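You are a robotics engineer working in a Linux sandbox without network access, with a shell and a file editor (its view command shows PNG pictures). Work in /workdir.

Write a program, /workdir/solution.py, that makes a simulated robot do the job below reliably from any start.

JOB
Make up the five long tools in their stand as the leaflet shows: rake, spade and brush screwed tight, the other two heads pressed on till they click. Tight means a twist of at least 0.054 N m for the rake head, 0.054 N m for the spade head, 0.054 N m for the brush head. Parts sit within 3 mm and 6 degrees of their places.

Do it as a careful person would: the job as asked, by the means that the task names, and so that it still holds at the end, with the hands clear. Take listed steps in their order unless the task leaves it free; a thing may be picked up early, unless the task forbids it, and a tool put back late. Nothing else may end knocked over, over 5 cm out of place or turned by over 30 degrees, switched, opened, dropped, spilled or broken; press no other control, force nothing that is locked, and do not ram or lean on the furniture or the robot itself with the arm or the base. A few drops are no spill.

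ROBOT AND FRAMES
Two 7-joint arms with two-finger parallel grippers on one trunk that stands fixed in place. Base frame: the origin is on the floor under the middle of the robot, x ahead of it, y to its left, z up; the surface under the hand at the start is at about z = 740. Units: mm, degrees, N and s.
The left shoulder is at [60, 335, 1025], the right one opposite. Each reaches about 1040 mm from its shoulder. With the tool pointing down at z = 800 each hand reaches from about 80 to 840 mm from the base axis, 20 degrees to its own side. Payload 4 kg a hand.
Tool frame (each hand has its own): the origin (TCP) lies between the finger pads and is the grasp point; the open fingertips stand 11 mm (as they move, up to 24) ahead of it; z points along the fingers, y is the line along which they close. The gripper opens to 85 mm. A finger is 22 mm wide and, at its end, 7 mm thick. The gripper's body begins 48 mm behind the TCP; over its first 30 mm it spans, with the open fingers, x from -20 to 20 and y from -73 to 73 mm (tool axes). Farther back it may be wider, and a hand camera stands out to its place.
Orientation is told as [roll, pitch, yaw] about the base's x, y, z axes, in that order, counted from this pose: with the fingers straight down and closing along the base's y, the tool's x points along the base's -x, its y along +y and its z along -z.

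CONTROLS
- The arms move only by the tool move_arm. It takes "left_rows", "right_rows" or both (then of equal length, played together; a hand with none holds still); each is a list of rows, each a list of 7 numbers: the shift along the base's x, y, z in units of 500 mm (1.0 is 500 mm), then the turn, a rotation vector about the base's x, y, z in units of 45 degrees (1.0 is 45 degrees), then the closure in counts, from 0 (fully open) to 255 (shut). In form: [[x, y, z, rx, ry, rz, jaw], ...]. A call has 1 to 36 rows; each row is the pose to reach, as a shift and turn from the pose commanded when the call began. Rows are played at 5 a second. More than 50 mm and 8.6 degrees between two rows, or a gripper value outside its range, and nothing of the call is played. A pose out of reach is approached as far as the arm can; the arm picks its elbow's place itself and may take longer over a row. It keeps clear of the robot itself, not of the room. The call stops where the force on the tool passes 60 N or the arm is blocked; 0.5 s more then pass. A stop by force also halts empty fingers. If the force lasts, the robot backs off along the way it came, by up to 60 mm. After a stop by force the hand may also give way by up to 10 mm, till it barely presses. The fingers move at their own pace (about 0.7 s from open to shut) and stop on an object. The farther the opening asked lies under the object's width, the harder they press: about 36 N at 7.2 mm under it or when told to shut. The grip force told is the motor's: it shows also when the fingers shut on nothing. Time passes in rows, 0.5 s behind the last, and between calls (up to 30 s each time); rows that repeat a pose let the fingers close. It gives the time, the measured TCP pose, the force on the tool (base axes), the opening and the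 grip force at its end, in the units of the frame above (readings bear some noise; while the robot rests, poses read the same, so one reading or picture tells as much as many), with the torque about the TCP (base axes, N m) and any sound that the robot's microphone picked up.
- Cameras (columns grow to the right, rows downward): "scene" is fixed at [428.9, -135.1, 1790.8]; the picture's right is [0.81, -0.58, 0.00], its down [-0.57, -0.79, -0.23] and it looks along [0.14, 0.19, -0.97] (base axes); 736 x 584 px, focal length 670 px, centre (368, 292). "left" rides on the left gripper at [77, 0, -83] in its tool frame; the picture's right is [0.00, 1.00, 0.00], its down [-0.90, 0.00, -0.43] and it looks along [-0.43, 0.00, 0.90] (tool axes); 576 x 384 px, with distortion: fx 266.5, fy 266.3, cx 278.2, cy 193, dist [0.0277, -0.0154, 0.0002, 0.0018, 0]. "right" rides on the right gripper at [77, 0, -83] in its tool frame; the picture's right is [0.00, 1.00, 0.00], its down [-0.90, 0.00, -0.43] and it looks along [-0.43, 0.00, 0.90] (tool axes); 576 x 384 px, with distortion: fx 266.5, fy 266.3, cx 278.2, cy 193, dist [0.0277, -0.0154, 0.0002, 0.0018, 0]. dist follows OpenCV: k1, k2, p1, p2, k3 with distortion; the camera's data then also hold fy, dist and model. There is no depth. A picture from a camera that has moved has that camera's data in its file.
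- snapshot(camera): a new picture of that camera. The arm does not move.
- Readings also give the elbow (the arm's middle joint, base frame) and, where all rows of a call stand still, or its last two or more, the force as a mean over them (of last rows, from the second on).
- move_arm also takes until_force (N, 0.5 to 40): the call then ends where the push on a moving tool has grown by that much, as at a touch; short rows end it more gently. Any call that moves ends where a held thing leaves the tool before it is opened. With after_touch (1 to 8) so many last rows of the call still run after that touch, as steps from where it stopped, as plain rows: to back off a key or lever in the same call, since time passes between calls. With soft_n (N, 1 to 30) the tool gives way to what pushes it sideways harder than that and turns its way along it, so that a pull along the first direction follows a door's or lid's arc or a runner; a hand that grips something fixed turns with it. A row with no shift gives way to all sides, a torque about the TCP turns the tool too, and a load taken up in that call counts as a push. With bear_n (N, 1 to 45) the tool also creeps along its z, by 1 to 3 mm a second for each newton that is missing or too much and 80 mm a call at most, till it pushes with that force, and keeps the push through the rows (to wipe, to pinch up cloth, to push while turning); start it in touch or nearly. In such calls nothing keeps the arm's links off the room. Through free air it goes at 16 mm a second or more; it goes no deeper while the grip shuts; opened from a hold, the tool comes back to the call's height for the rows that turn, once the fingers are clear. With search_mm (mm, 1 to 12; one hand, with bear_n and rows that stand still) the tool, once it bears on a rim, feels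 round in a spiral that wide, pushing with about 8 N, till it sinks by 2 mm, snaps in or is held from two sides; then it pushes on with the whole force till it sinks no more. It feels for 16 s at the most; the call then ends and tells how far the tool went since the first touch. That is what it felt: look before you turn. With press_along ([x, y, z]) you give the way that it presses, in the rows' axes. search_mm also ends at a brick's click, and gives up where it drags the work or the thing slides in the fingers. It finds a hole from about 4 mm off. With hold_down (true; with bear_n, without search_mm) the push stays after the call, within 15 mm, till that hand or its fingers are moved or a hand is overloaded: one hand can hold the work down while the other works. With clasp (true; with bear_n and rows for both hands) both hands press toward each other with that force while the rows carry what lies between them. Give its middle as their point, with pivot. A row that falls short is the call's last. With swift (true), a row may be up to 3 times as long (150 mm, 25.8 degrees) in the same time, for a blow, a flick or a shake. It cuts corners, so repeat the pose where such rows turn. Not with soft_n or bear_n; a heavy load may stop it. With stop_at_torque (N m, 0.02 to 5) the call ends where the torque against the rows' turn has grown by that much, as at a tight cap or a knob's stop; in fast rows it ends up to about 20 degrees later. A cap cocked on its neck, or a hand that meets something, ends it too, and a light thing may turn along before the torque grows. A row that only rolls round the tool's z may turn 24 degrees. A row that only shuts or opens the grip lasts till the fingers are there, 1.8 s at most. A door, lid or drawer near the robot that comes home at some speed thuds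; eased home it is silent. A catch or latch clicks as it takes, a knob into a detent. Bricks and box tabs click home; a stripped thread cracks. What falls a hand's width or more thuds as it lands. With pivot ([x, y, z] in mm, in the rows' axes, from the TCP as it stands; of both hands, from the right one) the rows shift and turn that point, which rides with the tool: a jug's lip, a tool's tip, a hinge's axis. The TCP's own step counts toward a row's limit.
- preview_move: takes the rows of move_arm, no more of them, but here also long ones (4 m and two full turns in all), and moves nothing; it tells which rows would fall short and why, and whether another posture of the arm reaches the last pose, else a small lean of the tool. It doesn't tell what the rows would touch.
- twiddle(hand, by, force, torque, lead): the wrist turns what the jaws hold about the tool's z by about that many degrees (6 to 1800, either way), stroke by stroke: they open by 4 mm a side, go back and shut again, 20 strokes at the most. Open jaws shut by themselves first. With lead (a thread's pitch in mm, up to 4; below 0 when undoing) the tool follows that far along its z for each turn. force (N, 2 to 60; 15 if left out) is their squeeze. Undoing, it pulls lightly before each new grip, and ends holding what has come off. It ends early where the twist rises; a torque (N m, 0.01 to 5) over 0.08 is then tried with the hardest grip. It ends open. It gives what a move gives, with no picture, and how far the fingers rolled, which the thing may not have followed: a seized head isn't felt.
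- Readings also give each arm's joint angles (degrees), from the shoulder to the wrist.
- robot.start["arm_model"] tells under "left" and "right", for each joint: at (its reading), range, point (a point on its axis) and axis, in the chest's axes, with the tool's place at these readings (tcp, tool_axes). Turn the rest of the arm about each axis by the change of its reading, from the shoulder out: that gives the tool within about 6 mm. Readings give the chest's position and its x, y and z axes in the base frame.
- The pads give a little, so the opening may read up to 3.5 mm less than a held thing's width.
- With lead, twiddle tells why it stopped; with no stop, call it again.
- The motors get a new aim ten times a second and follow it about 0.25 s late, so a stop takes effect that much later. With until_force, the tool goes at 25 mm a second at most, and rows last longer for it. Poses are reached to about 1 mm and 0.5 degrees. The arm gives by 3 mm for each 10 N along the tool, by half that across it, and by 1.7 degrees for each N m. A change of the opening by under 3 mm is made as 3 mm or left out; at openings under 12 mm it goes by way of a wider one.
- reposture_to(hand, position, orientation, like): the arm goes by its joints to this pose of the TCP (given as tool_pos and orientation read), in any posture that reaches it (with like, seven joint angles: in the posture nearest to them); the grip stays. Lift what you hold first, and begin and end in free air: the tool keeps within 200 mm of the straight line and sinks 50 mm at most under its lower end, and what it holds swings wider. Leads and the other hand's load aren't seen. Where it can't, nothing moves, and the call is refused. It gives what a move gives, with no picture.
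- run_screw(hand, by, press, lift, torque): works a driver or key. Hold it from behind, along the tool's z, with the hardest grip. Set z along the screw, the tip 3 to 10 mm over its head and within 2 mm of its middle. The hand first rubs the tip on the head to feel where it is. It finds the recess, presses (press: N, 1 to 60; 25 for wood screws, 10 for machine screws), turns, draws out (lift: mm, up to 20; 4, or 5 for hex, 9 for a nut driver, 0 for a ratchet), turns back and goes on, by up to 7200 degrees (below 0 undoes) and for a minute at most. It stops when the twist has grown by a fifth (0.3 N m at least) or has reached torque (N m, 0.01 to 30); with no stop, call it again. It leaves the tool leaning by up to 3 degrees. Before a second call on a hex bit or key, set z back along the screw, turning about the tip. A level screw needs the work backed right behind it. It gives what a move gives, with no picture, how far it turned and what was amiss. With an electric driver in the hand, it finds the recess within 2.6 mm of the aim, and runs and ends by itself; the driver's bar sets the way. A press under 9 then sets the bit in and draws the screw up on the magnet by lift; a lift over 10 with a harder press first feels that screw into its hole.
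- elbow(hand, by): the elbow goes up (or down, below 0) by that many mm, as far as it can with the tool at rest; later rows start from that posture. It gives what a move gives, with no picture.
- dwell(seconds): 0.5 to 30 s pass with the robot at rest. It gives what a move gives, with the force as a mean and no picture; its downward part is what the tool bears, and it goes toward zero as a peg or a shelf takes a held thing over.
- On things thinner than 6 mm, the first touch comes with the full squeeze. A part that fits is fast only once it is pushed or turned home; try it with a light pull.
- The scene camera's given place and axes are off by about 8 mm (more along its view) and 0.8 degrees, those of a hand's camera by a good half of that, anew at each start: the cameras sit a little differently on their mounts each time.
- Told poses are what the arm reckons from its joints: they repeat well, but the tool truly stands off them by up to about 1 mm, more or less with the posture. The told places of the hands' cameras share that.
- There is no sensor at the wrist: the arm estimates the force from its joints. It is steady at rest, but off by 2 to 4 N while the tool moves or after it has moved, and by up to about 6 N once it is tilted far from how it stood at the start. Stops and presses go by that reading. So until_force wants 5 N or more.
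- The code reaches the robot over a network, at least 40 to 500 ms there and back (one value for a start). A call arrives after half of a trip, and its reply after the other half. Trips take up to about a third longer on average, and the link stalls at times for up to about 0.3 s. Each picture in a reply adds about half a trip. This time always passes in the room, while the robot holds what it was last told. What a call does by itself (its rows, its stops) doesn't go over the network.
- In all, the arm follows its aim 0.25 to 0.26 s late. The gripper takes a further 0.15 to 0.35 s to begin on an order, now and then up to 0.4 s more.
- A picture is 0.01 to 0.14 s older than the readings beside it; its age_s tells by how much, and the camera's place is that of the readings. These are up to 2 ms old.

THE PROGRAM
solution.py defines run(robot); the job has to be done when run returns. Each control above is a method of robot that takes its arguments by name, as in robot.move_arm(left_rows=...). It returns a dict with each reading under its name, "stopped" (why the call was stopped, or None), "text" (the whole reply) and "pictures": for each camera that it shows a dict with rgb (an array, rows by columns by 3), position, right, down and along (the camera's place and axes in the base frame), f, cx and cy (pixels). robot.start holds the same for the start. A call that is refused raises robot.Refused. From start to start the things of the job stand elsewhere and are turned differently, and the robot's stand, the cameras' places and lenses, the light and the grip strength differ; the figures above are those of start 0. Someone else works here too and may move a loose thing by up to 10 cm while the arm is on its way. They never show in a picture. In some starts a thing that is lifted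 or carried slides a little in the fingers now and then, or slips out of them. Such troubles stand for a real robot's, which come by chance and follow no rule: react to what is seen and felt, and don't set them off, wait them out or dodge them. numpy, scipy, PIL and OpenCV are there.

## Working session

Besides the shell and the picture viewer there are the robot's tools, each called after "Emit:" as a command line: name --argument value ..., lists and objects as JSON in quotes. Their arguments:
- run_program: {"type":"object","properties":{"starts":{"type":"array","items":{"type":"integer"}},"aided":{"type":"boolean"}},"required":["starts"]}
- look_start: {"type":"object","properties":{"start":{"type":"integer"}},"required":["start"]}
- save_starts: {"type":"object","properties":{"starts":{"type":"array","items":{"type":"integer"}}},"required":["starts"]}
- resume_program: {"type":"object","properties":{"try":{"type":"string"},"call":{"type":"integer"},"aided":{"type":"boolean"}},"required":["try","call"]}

Start 0 reads:
time_s: 0.0
left_tool_pos: [529.1, 124.2, 1023.9]
left_orientation: [0.0, 0.0, 0.0]
left_wrist_force: [0.0, 0.0, 0.0]
left_torque: [0.0, 0.0, 0.0]
left_gripper_width: 85.1
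left_grasp_force: 0.0
left_joint angles: [4.8, 32.9, -34.0, 71.1, 17.9, 81.1, 142.8]
left_elbow: [284.9, 318.3, 1380.2]
right_tool_pos: [493.9, -227.4, 1020.2]
right_orientation: [0.1, -0.1, 0.0]
right_wrist_force: [0.0, 0.0, 0.0]
right_torque: [0.0, 0.0, 0.0]
right_gripper_width: 85.1
right_grasp_force: 0.1
right_joint angles: [-23.3, 31.4, -59.7, 85.3, 27.2, 78.9, 142.0]
right_elbow: [254.0, -423.0, 1387.1]
chest position: [0.1, 0.0, 1024.8]
chest axes: [[1.0, 0.0, 0.0], [0.0, 1.0, 0.0], [0.0, 0.0, 1.0]]
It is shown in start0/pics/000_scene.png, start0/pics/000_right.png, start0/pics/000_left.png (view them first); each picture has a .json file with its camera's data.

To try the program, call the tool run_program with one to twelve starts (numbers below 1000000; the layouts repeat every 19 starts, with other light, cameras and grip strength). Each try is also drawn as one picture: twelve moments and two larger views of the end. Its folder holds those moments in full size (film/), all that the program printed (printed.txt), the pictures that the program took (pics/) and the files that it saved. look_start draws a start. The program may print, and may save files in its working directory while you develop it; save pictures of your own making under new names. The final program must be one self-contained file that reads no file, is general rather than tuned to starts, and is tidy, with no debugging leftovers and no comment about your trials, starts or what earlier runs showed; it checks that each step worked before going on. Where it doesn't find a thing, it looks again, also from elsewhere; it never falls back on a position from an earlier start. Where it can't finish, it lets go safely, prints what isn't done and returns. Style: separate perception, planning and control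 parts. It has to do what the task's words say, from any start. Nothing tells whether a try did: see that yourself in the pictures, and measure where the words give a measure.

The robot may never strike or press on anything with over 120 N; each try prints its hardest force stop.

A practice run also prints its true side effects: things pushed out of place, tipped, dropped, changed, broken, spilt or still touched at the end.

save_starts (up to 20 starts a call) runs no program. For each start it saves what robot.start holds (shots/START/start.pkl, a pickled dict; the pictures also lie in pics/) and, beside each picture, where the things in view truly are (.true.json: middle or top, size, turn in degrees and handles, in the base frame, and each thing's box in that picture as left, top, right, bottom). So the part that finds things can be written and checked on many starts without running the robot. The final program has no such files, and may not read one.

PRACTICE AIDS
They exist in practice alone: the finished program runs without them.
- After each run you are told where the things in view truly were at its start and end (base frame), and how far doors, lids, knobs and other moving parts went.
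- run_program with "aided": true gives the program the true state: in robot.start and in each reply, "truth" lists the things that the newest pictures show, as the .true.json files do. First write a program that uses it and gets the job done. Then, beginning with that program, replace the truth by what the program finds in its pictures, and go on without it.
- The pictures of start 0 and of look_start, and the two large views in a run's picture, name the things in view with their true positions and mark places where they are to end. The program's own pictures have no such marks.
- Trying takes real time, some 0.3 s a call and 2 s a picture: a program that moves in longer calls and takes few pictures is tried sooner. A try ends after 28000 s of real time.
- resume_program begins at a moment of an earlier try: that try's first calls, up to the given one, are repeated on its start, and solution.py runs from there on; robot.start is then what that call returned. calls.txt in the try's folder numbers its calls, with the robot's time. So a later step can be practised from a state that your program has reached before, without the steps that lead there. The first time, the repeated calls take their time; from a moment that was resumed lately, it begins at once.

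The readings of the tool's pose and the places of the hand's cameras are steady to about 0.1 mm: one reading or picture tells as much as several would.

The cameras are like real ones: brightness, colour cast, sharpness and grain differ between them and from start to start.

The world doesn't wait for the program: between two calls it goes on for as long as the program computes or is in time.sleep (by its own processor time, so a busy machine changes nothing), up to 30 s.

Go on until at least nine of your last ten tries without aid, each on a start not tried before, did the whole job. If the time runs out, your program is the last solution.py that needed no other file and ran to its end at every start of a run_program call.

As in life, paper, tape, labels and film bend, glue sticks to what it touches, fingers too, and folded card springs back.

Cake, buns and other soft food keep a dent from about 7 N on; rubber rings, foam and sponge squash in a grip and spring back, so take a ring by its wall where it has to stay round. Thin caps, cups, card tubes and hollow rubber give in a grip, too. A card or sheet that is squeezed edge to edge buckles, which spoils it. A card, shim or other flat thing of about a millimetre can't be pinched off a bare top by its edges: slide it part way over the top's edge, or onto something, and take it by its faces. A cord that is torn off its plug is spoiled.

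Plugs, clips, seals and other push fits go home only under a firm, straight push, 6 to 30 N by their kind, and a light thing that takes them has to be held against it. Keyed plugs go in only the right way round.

```bash
cd /workdir; ls -laR . | head -50; cat start0/pics/*.json; nproc; free -g; python3 -c "import cv2, numpy, scipy; print(cv2.__version__, numpy.__version__, scipy.__version__)"; pip list 2>/dev/null
```

```text
.:
total 16
drwxr-xr-x  4 agent agent 4096 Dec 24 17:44 .
drwxr-xr-x 22 root  root  4096 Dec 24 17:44 ..
drwxr-xr-x  2 agent agent 4096 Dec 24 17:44 pics
drwxr-xr-x  3 agent agent 4096 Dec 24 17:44 start0

./pics:
total 8
drwxr-xr-x 2 agent agent 4096 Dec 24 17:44 .
drwxr-xr-x 4 agent agent 4096 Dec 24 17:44 ..

./start0:
total 12
drwxr-xr-x 3 agent agent 4096 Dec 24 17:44 .
drwxr-xr-x 4 agent agent 4096 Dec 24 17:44 ..
drwxr-xr-x 2 agent agent 4096 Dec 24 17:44 pics

./start0/pics:
total 1264
drwxr-xr-x 2 agent agent   4096 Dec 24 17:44 .
drwxr-xr-x 3 agent agent   4096 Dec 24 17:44 ..
-rw-r--r-- 1 agent agent    270 Jan  1  1970 000_left.json
-rw-r--r-- 1 agent agent 292328 Jan  1  1970 000_left.png
-rw-r--r-- 1 agent agent    270 Jan  1  1970 000_right.json
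-rw-r--r-- 1 agent agent 320792 Jan  1  1970 000_right.png
-rw-r--r-- 1 agent agent    196 Jan  1  1970 000_scene.json
-rw-r--r-- 1 agent agent 654568 Jan  1  1970 000_scene.png
{"position": [452.6, 124.5, 1107.3], "right": [-0.001, 1.0, 0.0007], "down": [0.9023, 0.0005, 0.4311], "along": [0.4311, 0.0011, -0.9024], "f": 266.5, "cx": 278.2, "cy": 193.0, "fy": 266.3, "dist": [0.0277, -0.0154, 0.0002, 0.0018, 0], "model": "radial", "age_s": 0.028}{"position": [417.0, -226.5, 1102.5], "right": [0.0003, 1.0, 0.0028], "down": [0.9019, -0.0015, 0.432], "along": [0.432, 0.0024, -0.9019], "f": 266.5, "cx": 278.2, "cy": 193.0, "fy": 266.3, "dist": [0.0277, -0.0154, 0.0002, 0.0018, 0], "model": "radial", "age_s": 0.038}{"position": [428.9, -135.1, 1790.8], "right": [0.8125, -0.5829, 0.0], "down": [-0.567, -0.7904, -0.2319], "along": [0.1352, 0.1884, -0.9727], "f": 670.5, "cx": 368.0, "cy": 292.0, "age_s": 0.095}2
               total        used        free      shared  buff/cache   available
Mem:               3           0           3           0           0           3
Swap:              0           0           0
4.12.0 2.3.5 1.16.1
```

View /workdir/start0/pics/000_scene.png

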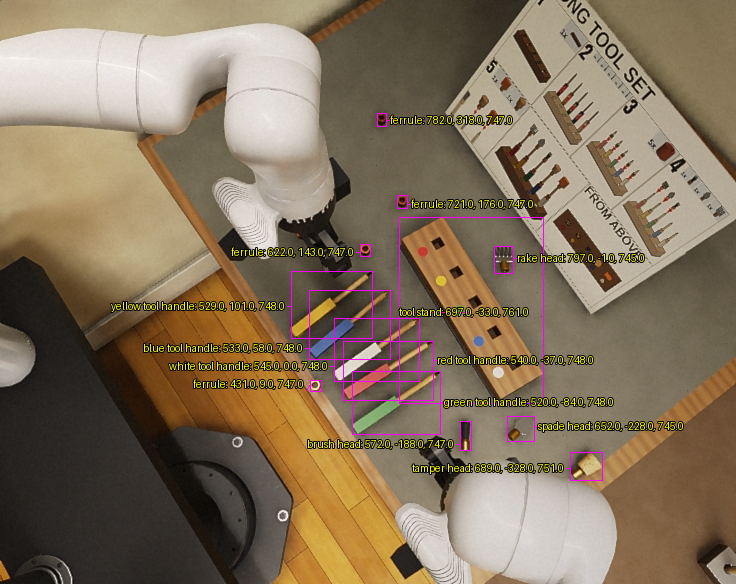

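View /workdir/start0/pics/000_left.png

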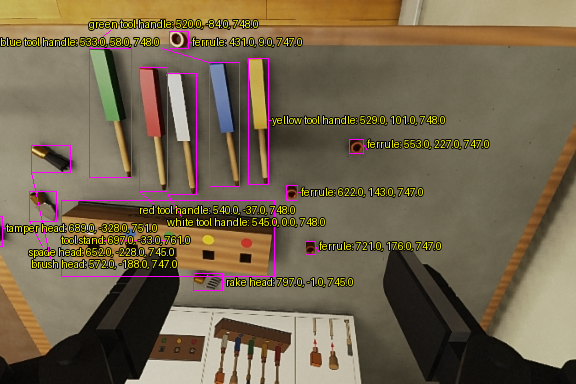

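View /workdir/start0/pics/000_right.png

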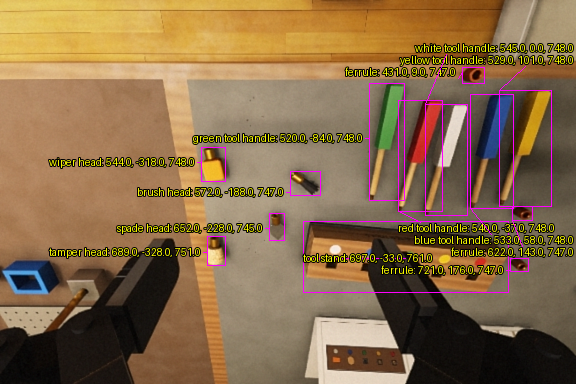

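Emit:
save_starts --starts '[0,1,2,3,4,5,6,7,8,9,10,11,12,13,14,15,16,17,18]'

```text
shots/0: start.pkl, pics/000_scene.true.json, pics/000_right.true.json, pics/000_left.true.json
shots/1: start.pkl, pics/000_scene.true.json, pics/000_right.true.json, pics/000_left.true.json
shots/2: start.pkl, pics/000_scene.true.json, pics/000_right.true.json, pics/000_left.true.json
shots/3: start.pkl, pics/000_scene.true.json, pics/000_right.true.json, pics/000_left.true.json
shots/4: start.pkl, pics/000_scene.true.json, pics/000_right.true.json, pics/000_left.true.json
shots/5: start.pkl, pics/000_scene.true.json, pics/000_right.true.json, pics/000_left.true.json
shots/6: start.pkl, pics/000_scene.true.json, pics/000_right.true.json, pics/000_left.true.json
shots/7: start.pkl, pics/000_scene.true.json, pics/000_right.true.json, pics/000_left.true.json
shots/8: start.pkl, pics/000_scene.true.json, pics/000_right.true.json, pics/000_left.true.json
shots/9: start.pkl, pics/000_scene.true.json, pics/000_right.true.json, pics/000_left.true.json
shots/10: start.pkl, pics/000_scene.true.json, pics/000_right.true.json, pics/000_left.true.json
shots/11: start.pkl, pics/000_scene.true.json, pics/000_right.true.json, pics/000_left.true.json
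shots/12: start.pkl, pics/000_scene.true.json, pics/000_right.true.json, pics/000_left.true.json
shots/13: start.pkl, pics/000_scene.true.json, pics/000_right.true.json, pics/000_left.true.json
shots/14: start.pkl, pics/000_scene.true.json, pics/000_right.true.json, pics/000_left.true.json
shots/15: start.pkl, pics/000_scene.true.json, pics/000_right.true.json, pics/000_left.true.json
shots/16: start.pkl, pics/000_scene.true.json, pics/000_right.true.json, pics/000_left.true.json
shots/17: start.pkl, pics/000_scene.true.json, pics/000_right.true.json, pics/000_left.true.json
shots/18: start.pkl, pics/000_scene.true.json, pics/000_right.true.json, pics/000_left.true.json
```

```bash
cd /workdir; ls shots/0 shots/0/pics; cat shots/0/pics/000_scene.true.json; echo; cat shots/0/pics/000_right.true.json; python3 -c "
import pickle
d=pickle.load(open('shots/0/start.pkl','rb'))
for k,v in d.items():
    if k=='pictures':
        for c,p in v.items():
            print(c,{a:(b if a!='rgb' else b.shape) for a,b in p.items()})
    else: print(k,v)
"
```

```text
shots/0:
pics
start.pkl

shots/0/pics:
000_left.json
000_left.png
000_left.true.json
000_right.json
000_right.png
000_right.true.json
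000_scene.json
000_scene.png
000_scene.true.json
{"time_s": 0.0, "things": [{"name": "tool stand", "centre": [697.0, -33.0, 761.0], "size": [294.0, 80.0, 42.0], "yaw": -96.0, "tilt": 0, "foot_top_z": [740.0, 782.0], "box": [399, 217, 543, 403]}, {"name": "red tool handle", "centre": [540.0, -37.0, 748.0], "size": [16.0, 16.0, 160.0], "yaw": -94.0, "tilt": 90, "foot_top_z": [740.0, 756.0], "box": [343, 341, 433, 400]}, {"name": "ferrule", "centre": [721.0, 176.0, 747.0], "size": [16.0, 16.0, 15.0], "yaw": -27.0, "tilt": 0, "foot_top_z": [740.0, 755.0], "box": [397, 195, 407, 208]}, {"name": "yellow tool handle", "centre": [529.0, 101.0, 748.0], "size": [16.0, 16.0, 160.0], "yaw": -86.0, "tilt": 90, "foot_top_z": [740.0, 756.0], "box": [291, 271, 372, 338]}, {"name": "ferrule", "centre": [782.0, 318.0, 747.0], "size": [16.0, 16.0, 15.0], "yaw": -53.0, "tilt": 0, "foot_top_z": [740.0, 755.0], "box": [377, 113, 386, 126]}, {"name": "green tool handle", "centre": [520.0, -84.0, 748.0], "size": [16.0, 16.0, 160.0], "yaw": -92.0, "tilt": 90, "foot_top_z": [740.0, 756.0], "box": [352, 371, 440, 434]}, {"name": "ferrule", "centre": [431.0, 9.0, 747.0], "size": [16.0, 16.0, 15.0], "yaw": -123.0, "tilt": 0, "foot_top_z": [740.0, 755.0], "box": [310, 380, 321, 391]}, {"name": "blue tool handle", "centre": [533.0, 58.0, 748.0], "size": [16.0, 16.0, 160.0], "yaw": -85.0, "tilt": 90, "foot_top_z": [740.0, 756.0], "box": [309, 290, 390, 359]}, {"name": "ferrule", "centre": [622.0, 143.0, 747.0], "size": [16.0, 16.0, 15.0], "yaw": -64.0, "tilt": 0, "foot_top_z": [740.0, 755.0], "box": [360, 244, 370, 256]}, {"name": "white tool handle", "centre": [545.0, 0.0, 748.0], "size": [16.0, 16.0, 160.0], "yaw": -90.0, "tilt": 90, "foot_top_z": [740.0, 756.0], "box": [334, 318, 419, 381]}, {"name":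 "ferrule", "centre": [553.0, 227.0, 747.0], "size": [16.0, 16.0, 15.0], "yaw": 42.0, "tilt": 0, "foot_top_z": [740.0, 755.0]}, {"name": "rake head", "centre": [797.0, -1.0, 745.0], "size": [28.0, 14.0, 44.0], "yaw": 146.0, "tilt": 101, "foot_top_z": [734.0, 756.0], "box": [494, 246, 513, 273]}, {"name": "spade head", "centre": [652.0, -228.0, 745.0], "size": [24.0, 14.0, 52.0], "yaw": 94.0, "tilt": 99, "foot_top_z": [734.0, 756.0], "box": [507, 416, 534, 441]}, {"name": "brush head", "centre": [572.0, -188.0, 747.0], "size": [15.0, 15.0, 40.0], "yaw": 147.0, "tilt": 89, "foot_top_z": [738.0, 756.0], "box": [460, 421, 471, 450]}, {"name": "tamper head", "centre": [689.0, -328.0, 751.0], "size": [27.0, 27.0, 42.0], "yaw": 179.0, "tilt": 83, "foot_top_z": [735.0, 768.0], "box": [570, 452, 602, 480]}, {"name": "wiper head", "centre": [544.0, -318.0, 748.0], "size": [28.0, 16.0, 46.0], "yaw": 98.0, "tilt": 90, "foot_top_z": [740.0, 756.0]}]}
{"time_s": 0.0, "things": [{"name": "tool stand", "centre": [697.0, -33.0, 761.0], "size": [294.0, 80.0, 42.0], "yaw": -96.0, "tilt": 0, "foot_top_z": [740.0, 782.0], "box": [303, 221, 508, 292]}, {"name": "red tool handle", "centre": [540.0, -37.0, 748.0], "size": [16.0, 16.0, 160.0], "yaw": -94.0, "tilt": 90, "foot_top_z": [740.0, 756.0], "box": [398, 100, 442, 211]}, {"name": "ferrule", "centre": [721.0, 176.0, 747.0], "size": [16.0, 16.0, 15.0], "yaw": -27.0, "tilt": 0, "foot_top_z": [740.0, 755.0], "box": [510, 258, 528, 271]}, {"name": "yellow tool handle", "centre": [529.0, 101.0, 748.0], "size": [16.0, 16.0, 160.0], "yaw": -86.0, "tilt": 90, "foot_top_z": [740.0, 756.0], "box": [499, 90, 551, 206]}, {"name": "ferrule", "centre": [782.0, 318.0, 747.0], "size": [16.0, 16.0, 15.0], "yaw": -53.0, "tilt": 0, "foot_top_z": [740.0, 755.0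]}, {"name": "green tool handle", "centre": [520.0, -84.0, 748.0], "size": [16.0, 16.0, 160.0], "yaw": -92.0, "tilt": 90, "foot_top_z": [740.0, 756.0], "box": [369, 83, 404, 200]}, {"name": "ferrule", "centre": [431.0, 9.0, 747.0], "size": [16.0, 16.0, 15.0], "yaw": -123.0, "tilt": 0, "foot_top_z": [740.0, 755.0], "box": [462, 67, 484, 83]}, {"name": "blue tool handle", "centre": [533.0, 58.0, 748.0], "size": [16.0, 16.0, 160.0], "yaw": -85.0, "tilt": 90, "foot_top_z": [740.0, 756.0], "box": [470, 94, 513, 208]}, {"name": "ferrule", "centre": [622.0, 143.0, 747.0], "size": [16.0, 16.0, 15.0], "yaw": -64.0, "tilt": 0, "foot_top_z": [740.0, 755.0], "box": [512, 206, 532, 220]}, {"name": "white tool handle", "centre": [545.0, 0.0, 748.0], "size": [16.0, 16.0, 160.0], "yaw": -90.0, "tilt": 90, "foot_top_z": [740.0, 756.0], "box": [425, 104, 467, 215]}, {"name": "ferrule", "centre": [553.0, 227.0, 747.0], "size": [16.0, 16.0, 15.0], "yaw": 42.0, "tilt": 0, "foot_top_z": [740.0, 755.0]}, {"name": "rake head", "centre": [797.0, -1.0, 745.0], "size": [28.0, 14.0, 44.0], "yaw": 146.0, "tilt": 101, "foot_top_z": [734.0, 756.0]}, {"name": "spade head", "centre": [652.0, -228.0, 745.0], "size": [24.0, 14.0, 52.0], "yaw": 94.0, "tilt": 99, "foot_top_z": [734.0, 756.0], "box": [269, 213, 284, 240]}, {"name": "brush head", "centre": [572.0, -188.0, 747.0], "size": [15.0, 15.0, 40.0], "yaw": 147.0, "tilt": 89, "foot_top_z": [738.0, 756.0], "box": [290, 171, 320, 195]}, {"name": "tamper head", "centre": [689.0, -328.0, 751.0], "size": [27.0, 27.0, 42.0], "yaw": 179.0, "tilt": 83, "foot_top_z": [735.0, 768.0], "box": [207, 236, 225, 265]}, {"name": "wiper head", "centre": [544.0, -318.0, 748.0], "size": [28.0, 16.0, 46.0], "yaw": 98.0, "tilt": 90, "foot_top_z": [740.0, 756.0], "box": [201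, 147, 225, 181]}]}stopped None
text time_s: 0.0
left_tool_pos: [529.1, 124.2, 1023.9]
left_orientation: [0.0, 0.0, 0.0]
left_wrist_force: [0.0, 0.0, 0.0]
left_torque: [0.0, 0.0, 0.0]
left_gripper_width: 85.1
left_grasp_force: 0.0
left_joint angles: [4.8, 32.9, -34.0, 71.1, 17.9, 81.1, 142.8]
left_elbow: [284.9, 318.3, 1380.2]
right_tool_pos: [493.9, -227.4, 1020.2]
right_orientation: [0.1, -0.1, 0.0]
right_wrist_force: [0.0, 0.0, 0.0]
right_torque: [0.0, 0.0, 0.0]
right_gripper_width: 85.1
right_grasp_force: 0.1
right_joint angles: [-23.3, 31.4, -59.7, 85.3, 27.2, 78.9, 142.0]
right_elbow: [254.0, -423.0, 1387.1]
chest position: [0.1, 0.0, 1024.8]
chest axes: [[1.0, 0.0, 0.0], [0.0, 1.0, 0.0], [0.0, 0.0, 1.0]]
time_s 0.0
left_tool_pos [529.1, 124.2, 1023.9]
left_orientation [0.0, 0.0, 0.0]
left_wrist_force [0.0, 0.0, 0.0]
left_torque [0.0, 0.0, 0.0]
left_gripper_width 85.1
left_grasp_force 0.0
left_joint angles [4.8, 32.9, -34.0, 71.1, 17.9, 81.1, 142.8]
left_elbow [284.9, 318.3, 1380.2]
right_tool_pos [493.9, -227.4, 1020.2]
right_orientation [0.1, -0.1, 0.0]
right_wrist_force [0.0, 0.0, 0.0]
right_torque [0.0, 0.0, 0.0]
right_gripper_width 85.1
right_grasp_force 0.1
right_joint angles [-23.3, 31.4, -59.7, 85.3, 27.2, 78.9, 142.0]
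right_elbow [254.0, -423.0, 1387.1]
chest position [0.1, 0.0, 1024.8]
chest axes [[1.0, 0.0, 0.0], [0.0, 1.0, 0.0], [0.0, 0.0, 1.0]]
scene {'position': array([ 428.9, -135.1, 1790.8]), 'right': array([ 0.8125, -0.5829,  0.    ]), 'down': array([-0.567 , -0.7904, -0.2319]), 'along': array([ 0.1352,  0.1884, -0.9727]), 'f': 670.5, 'cx': 368.0, 'cy': 292.0, 'age_s': 0.095, 'rgb': (584, 736, 3)}
right {'position': array([ 417. , -226.5, 1102.5]), 'right': array([3.0e-04, 1.0e+00, 2.8e-03]), 'down': array([ 0.9019, -0.0015,  0.432 ]), 'along': array([ 0.432 ,  0.0024, -0.9019]), 'f': 266.5, 'cx': 278.2, 'cy': 193.0, 'fy': 266.3, 'dist': array([ 0.0277, -0.0154,  0.0002,  0.0018,  0.    ]), 'model': 'radial', 'age_s': 0.038, 'rgb': (384, 576, 3)}
left {'position': array([ 452.6,  124.5, 1107.3]), 'right': array([-1.e-03,  1.e+00,  7.e-04]), 'down': array([9.023e-01, 5.000e-04, 4.311e-01]), 'along': array([ 0.4311,  0.0011, -0.9024]), 'f': 266.5, 'cx': 278.2, 'cy': 193.0, 'fy': 266.3, 'dist': array([ 0.0277, -0.0154,  0.0002,  0.0018,  0.    ]), 'model': 'radial', 'age_s': 0.028, 'rgb': (384, 576, 3)}
arm_model {'left': {'at': [4.79, 32.91, -34.02, 71.12, 17.91, 81.08, 142.78], 'range': [[-175.0, 175.0], [-126.0, 126.0], [-175.0, 175.0], [2.0, 145.0], [-175.0, 175.0], [-117.0, 117.0], [-175.0, 175.0]], 'point': [[60.0, 330.0, -128.4], [60.5, 335.4, 0.0], [174.9, 332.2, 176.6], [285.4, 317.6, 355.2], [446.0, 188.1, 324.9], [529.2, 124.7, 308.6], [529.2, 124.5, 141.1]], 'axis': [[0.0, 0.0, -1.0], [0.0835, 0.9965, 0.0], [0.5414, -0.0454, 0.8395], [0.5373, 0.7867, -0.304], [0.7871, -0.5972, -0.1545], [0.6045, 0.7966, -0.0002], [0.0003, -0.0005, -1.0]], 'slides': [False, False, False, False, False, False, False], 'tcp': [529.2, 124.4, -0.9], 'tool_axes': [[-1.0, -0.0005, -0.0003], [-0.0005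, 1.0, -0.0005], [0.0003, -0.0005, -1.0]]}, 'right': {'at': [-23.32, 31.38, -59.74, 85.27, 27.24, 78.87, 142.03], 'range': [[-175.0, 175.0], [-126.0, 126.0], [-175.0, 175.0], [2.0, 145.0], [-175.0, 175.0], [-117.0, 117.0], [-175.0, 175.0]], 'point': [[60.0, -330.0, -128.4], [57.9, -334.9, 0.0], [156.0, -384.2, 179.6], [253.5, -422.7, 362.1], [411.8, -292.1, 325.1], [493.7, -228.0, 304.9], [493.8, -227.6, 137.4]], 'axis': [[0.0, 0.0, 1.0], [0.3959, 0.9183, 0.0], [-0.4782, 0.2061, -0.8537], [-0.4776, 0.7547, 0.4498], [-0.7739, -0.6037, 0.1911], [-0.615, 0.7886, 0.0006], [-0.0012, -0.0017, 1.0]], 'slides': [False, False, False, False, False, False, False], 'tcp': [493.9, -227.3, -4.6], 'tool_axes': [[-1.0, 0.0003, -0.0012], [0.0003, 1.0, 0.0017], [0.0012, 0.0017, -1.0]]}}
```

```bash
cd /workdir; mkdir -p dev; cat > dev/montage.py <<'E'
import pickle, cv2, numpy as np
ims=[]
for s in range(19):
    d=pickle.load(open(f'shots/{s}/start.pkl','rb'))
    im=cv2.cvtColor(d['pictures']['scene']['rgb'],cv2.COLOR_RGB2BGR)
    print(s,im.shape,d['pictures']['scene']['position'],d['pictures']['scene']['f'],d['pictures']['left']['rgb'].shape,d['pictures']['left']['f'],d['left_tool_pos'],d['right_tool_pos'],d['chest position'])
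    cv2.putText(im,str(s),(10,40),0,1.2,(0,0,255),3)
    ims.append(cv2.resize(im,(736,584)))
ims.append(np.zeros_like(ims[0]))
for k in range(5):
    a=ims[4*k:4*k+4]
    cv2.imwrite(f'dev/m{k}.png',np.vstack([np.hstack(a[:2]),np.hstack(a[2:])]))
E
python3 dev/montage.py
```

```text
0 (584, 736, 3) [ 428.9 -135.1 1790.8] 670.5 (384, 576, 3) 266.5 [529.1, 124.2, 1023.9] [493.9, -227.4, 1020.2] [0.1, 0.0, 1024.8]
1 (584, 736, 3) [  403.6 -1000.5  1557.3] 802.3 (384, 576, 3) 266.5 [485.1, 244.8, 1047.2] [439.2, -137.7, 1056.2] [-0.0, -0.1, 1024.9]
2 (584, 736, 3) [ 289.3 -733.3 1418.6] 695.1 (384, 576, 3) 266.5 [511.1, 186.1, 1033.8] [495.7, -223.5, 1010.8] [0.0, -0.0, 1024.8]
3 (584, 736, 3) [ -30.7 -226.9 1533.8] 711.6 (384, 576, 3) 266.5 [499.6, 311.7, 1068.5] [437.9, -140.4, 1051.9] [0.1, 0.0, 1024.6]
4 (584, 736, 3) [ 275.2 -686.9 1366.5] 658.1 (384, 576, 3) 266.5 [497.4, 217.4, 1028.3] [403.8, -220.2, 1091.4] [-0.1, 0.2, 1024.8]
5 (584, 736, 3) [ 503.9 -565.1 1470.6] 685.2 (384, 576, 3) 266.5 [468.0, 275.2, 1069.3] [524.7, -141.8, 1003.0] [-0.0, 0.0, 1024.9]
6 (584, 736, 3) [ 478.1  315.  1739.4] 615.2 (384, 576, 3) 266.5 [451.5, 304.4, 1091.9] [456.6, -58.9, 1014.2] [0.0, -0.1, 1024.7]
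7 (584, 736, 3) [ 354.4 -786.3 1352.6] 685.0 (384, 576, 3) 266.5 [529.3, 120.0, 999.5] [485.0, -244.6, 1076.3] [0.2, 0.1, 1024.8]
8 (584, 736, 3) [ 359.2 -523.6 1372.9] 664.5 (384, 576, 3) 266.5 [446.4, 310.8, 1066.2] [373.2, -48.6, 1095.8] [-0.2, 0.0, 1024.8]
9 (584, 736, 3) [ 309.  -696.9 1374.3] 692.9 (384, 576, 3) 266.5 [526.8, 134.3, 1025.4] [498.9, -214.8, 1039.8] [0.2, -0.1, 1024.8]
10 (584, 736, 3) [ 294.1 -531.7 1364. ] 659.6 (384, 576, 3) 266.5 [503.7, 389.6, 1017.7] [450.1, -91.7, 1057.6] [-0.1, 0.1, 1024.8]
11 (584, 736, 3) [ 128.9 -994.6 1986.5] 802.3 (384, 576, 3) 266.5 [463.3, 284.0, 1071.6] [444.6, -117.2, 1092.5] [-0.1, -0.0, 1025.0]
12 (584, 736, 3) [ 358.9 -524.  1504. ] 705.0 (384, 576, 3) 266.5 [418.1, 191.4, 1083.1] [435.8, -148.4, 1073.4] [-0.0, -0.0, 1024.7]
13 (584, 736, 3) [ 421.2 -880.  1608.3] 802.3 (384, 576, 3) 266.5 [438.9, 321.1, 1052.4] [444.9, -116.7, 1062.4] [-0.1, -0.0, 1024.9]
14 (584, 736, 3) [ 266.8 -611.5 1476.9] 695.0 (384, 576, 3) 266.5 [502.9, 205.3, 1038.2] [414.6, -199.4, 1082.7] [0.1, -0.0, 1024.8]
15 (584, 736, 3) [  52.  -695.2 1208.4] 802.3 (384, 576, 3) 266.5 [523.5, 145.0, 1023.8] [491.6, -231.7, 1042.2] [0.0, 0.1, 1024.8]
16 (584, 736, 3) [ 246.4 -673.4 1356.7] 786.1 (384, 576, 3) 266.5 [510.8, 185.5, 1010.7] [502.4, -207.6, 1002.3] [-0.0, 0.0, 1025.0]
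17 (584, 736, 3) [   54.6 -1088.   1533.7] 802.3 (384, 576, 3) 266.5 [511.7, 182.5, 1023.1] [455.6, -296.5, 1048.2] [-0.0, 0.1, 1024.9]
18 (584, 736, 3) [ 342.6 -562.5 1470.2] 666.7 (384, 576, 3) 266.5 [410.8, 205.3, 1079.3] [444.1, -119.8, 1057.5] [-0.0, -0.1, 1024.7]
```

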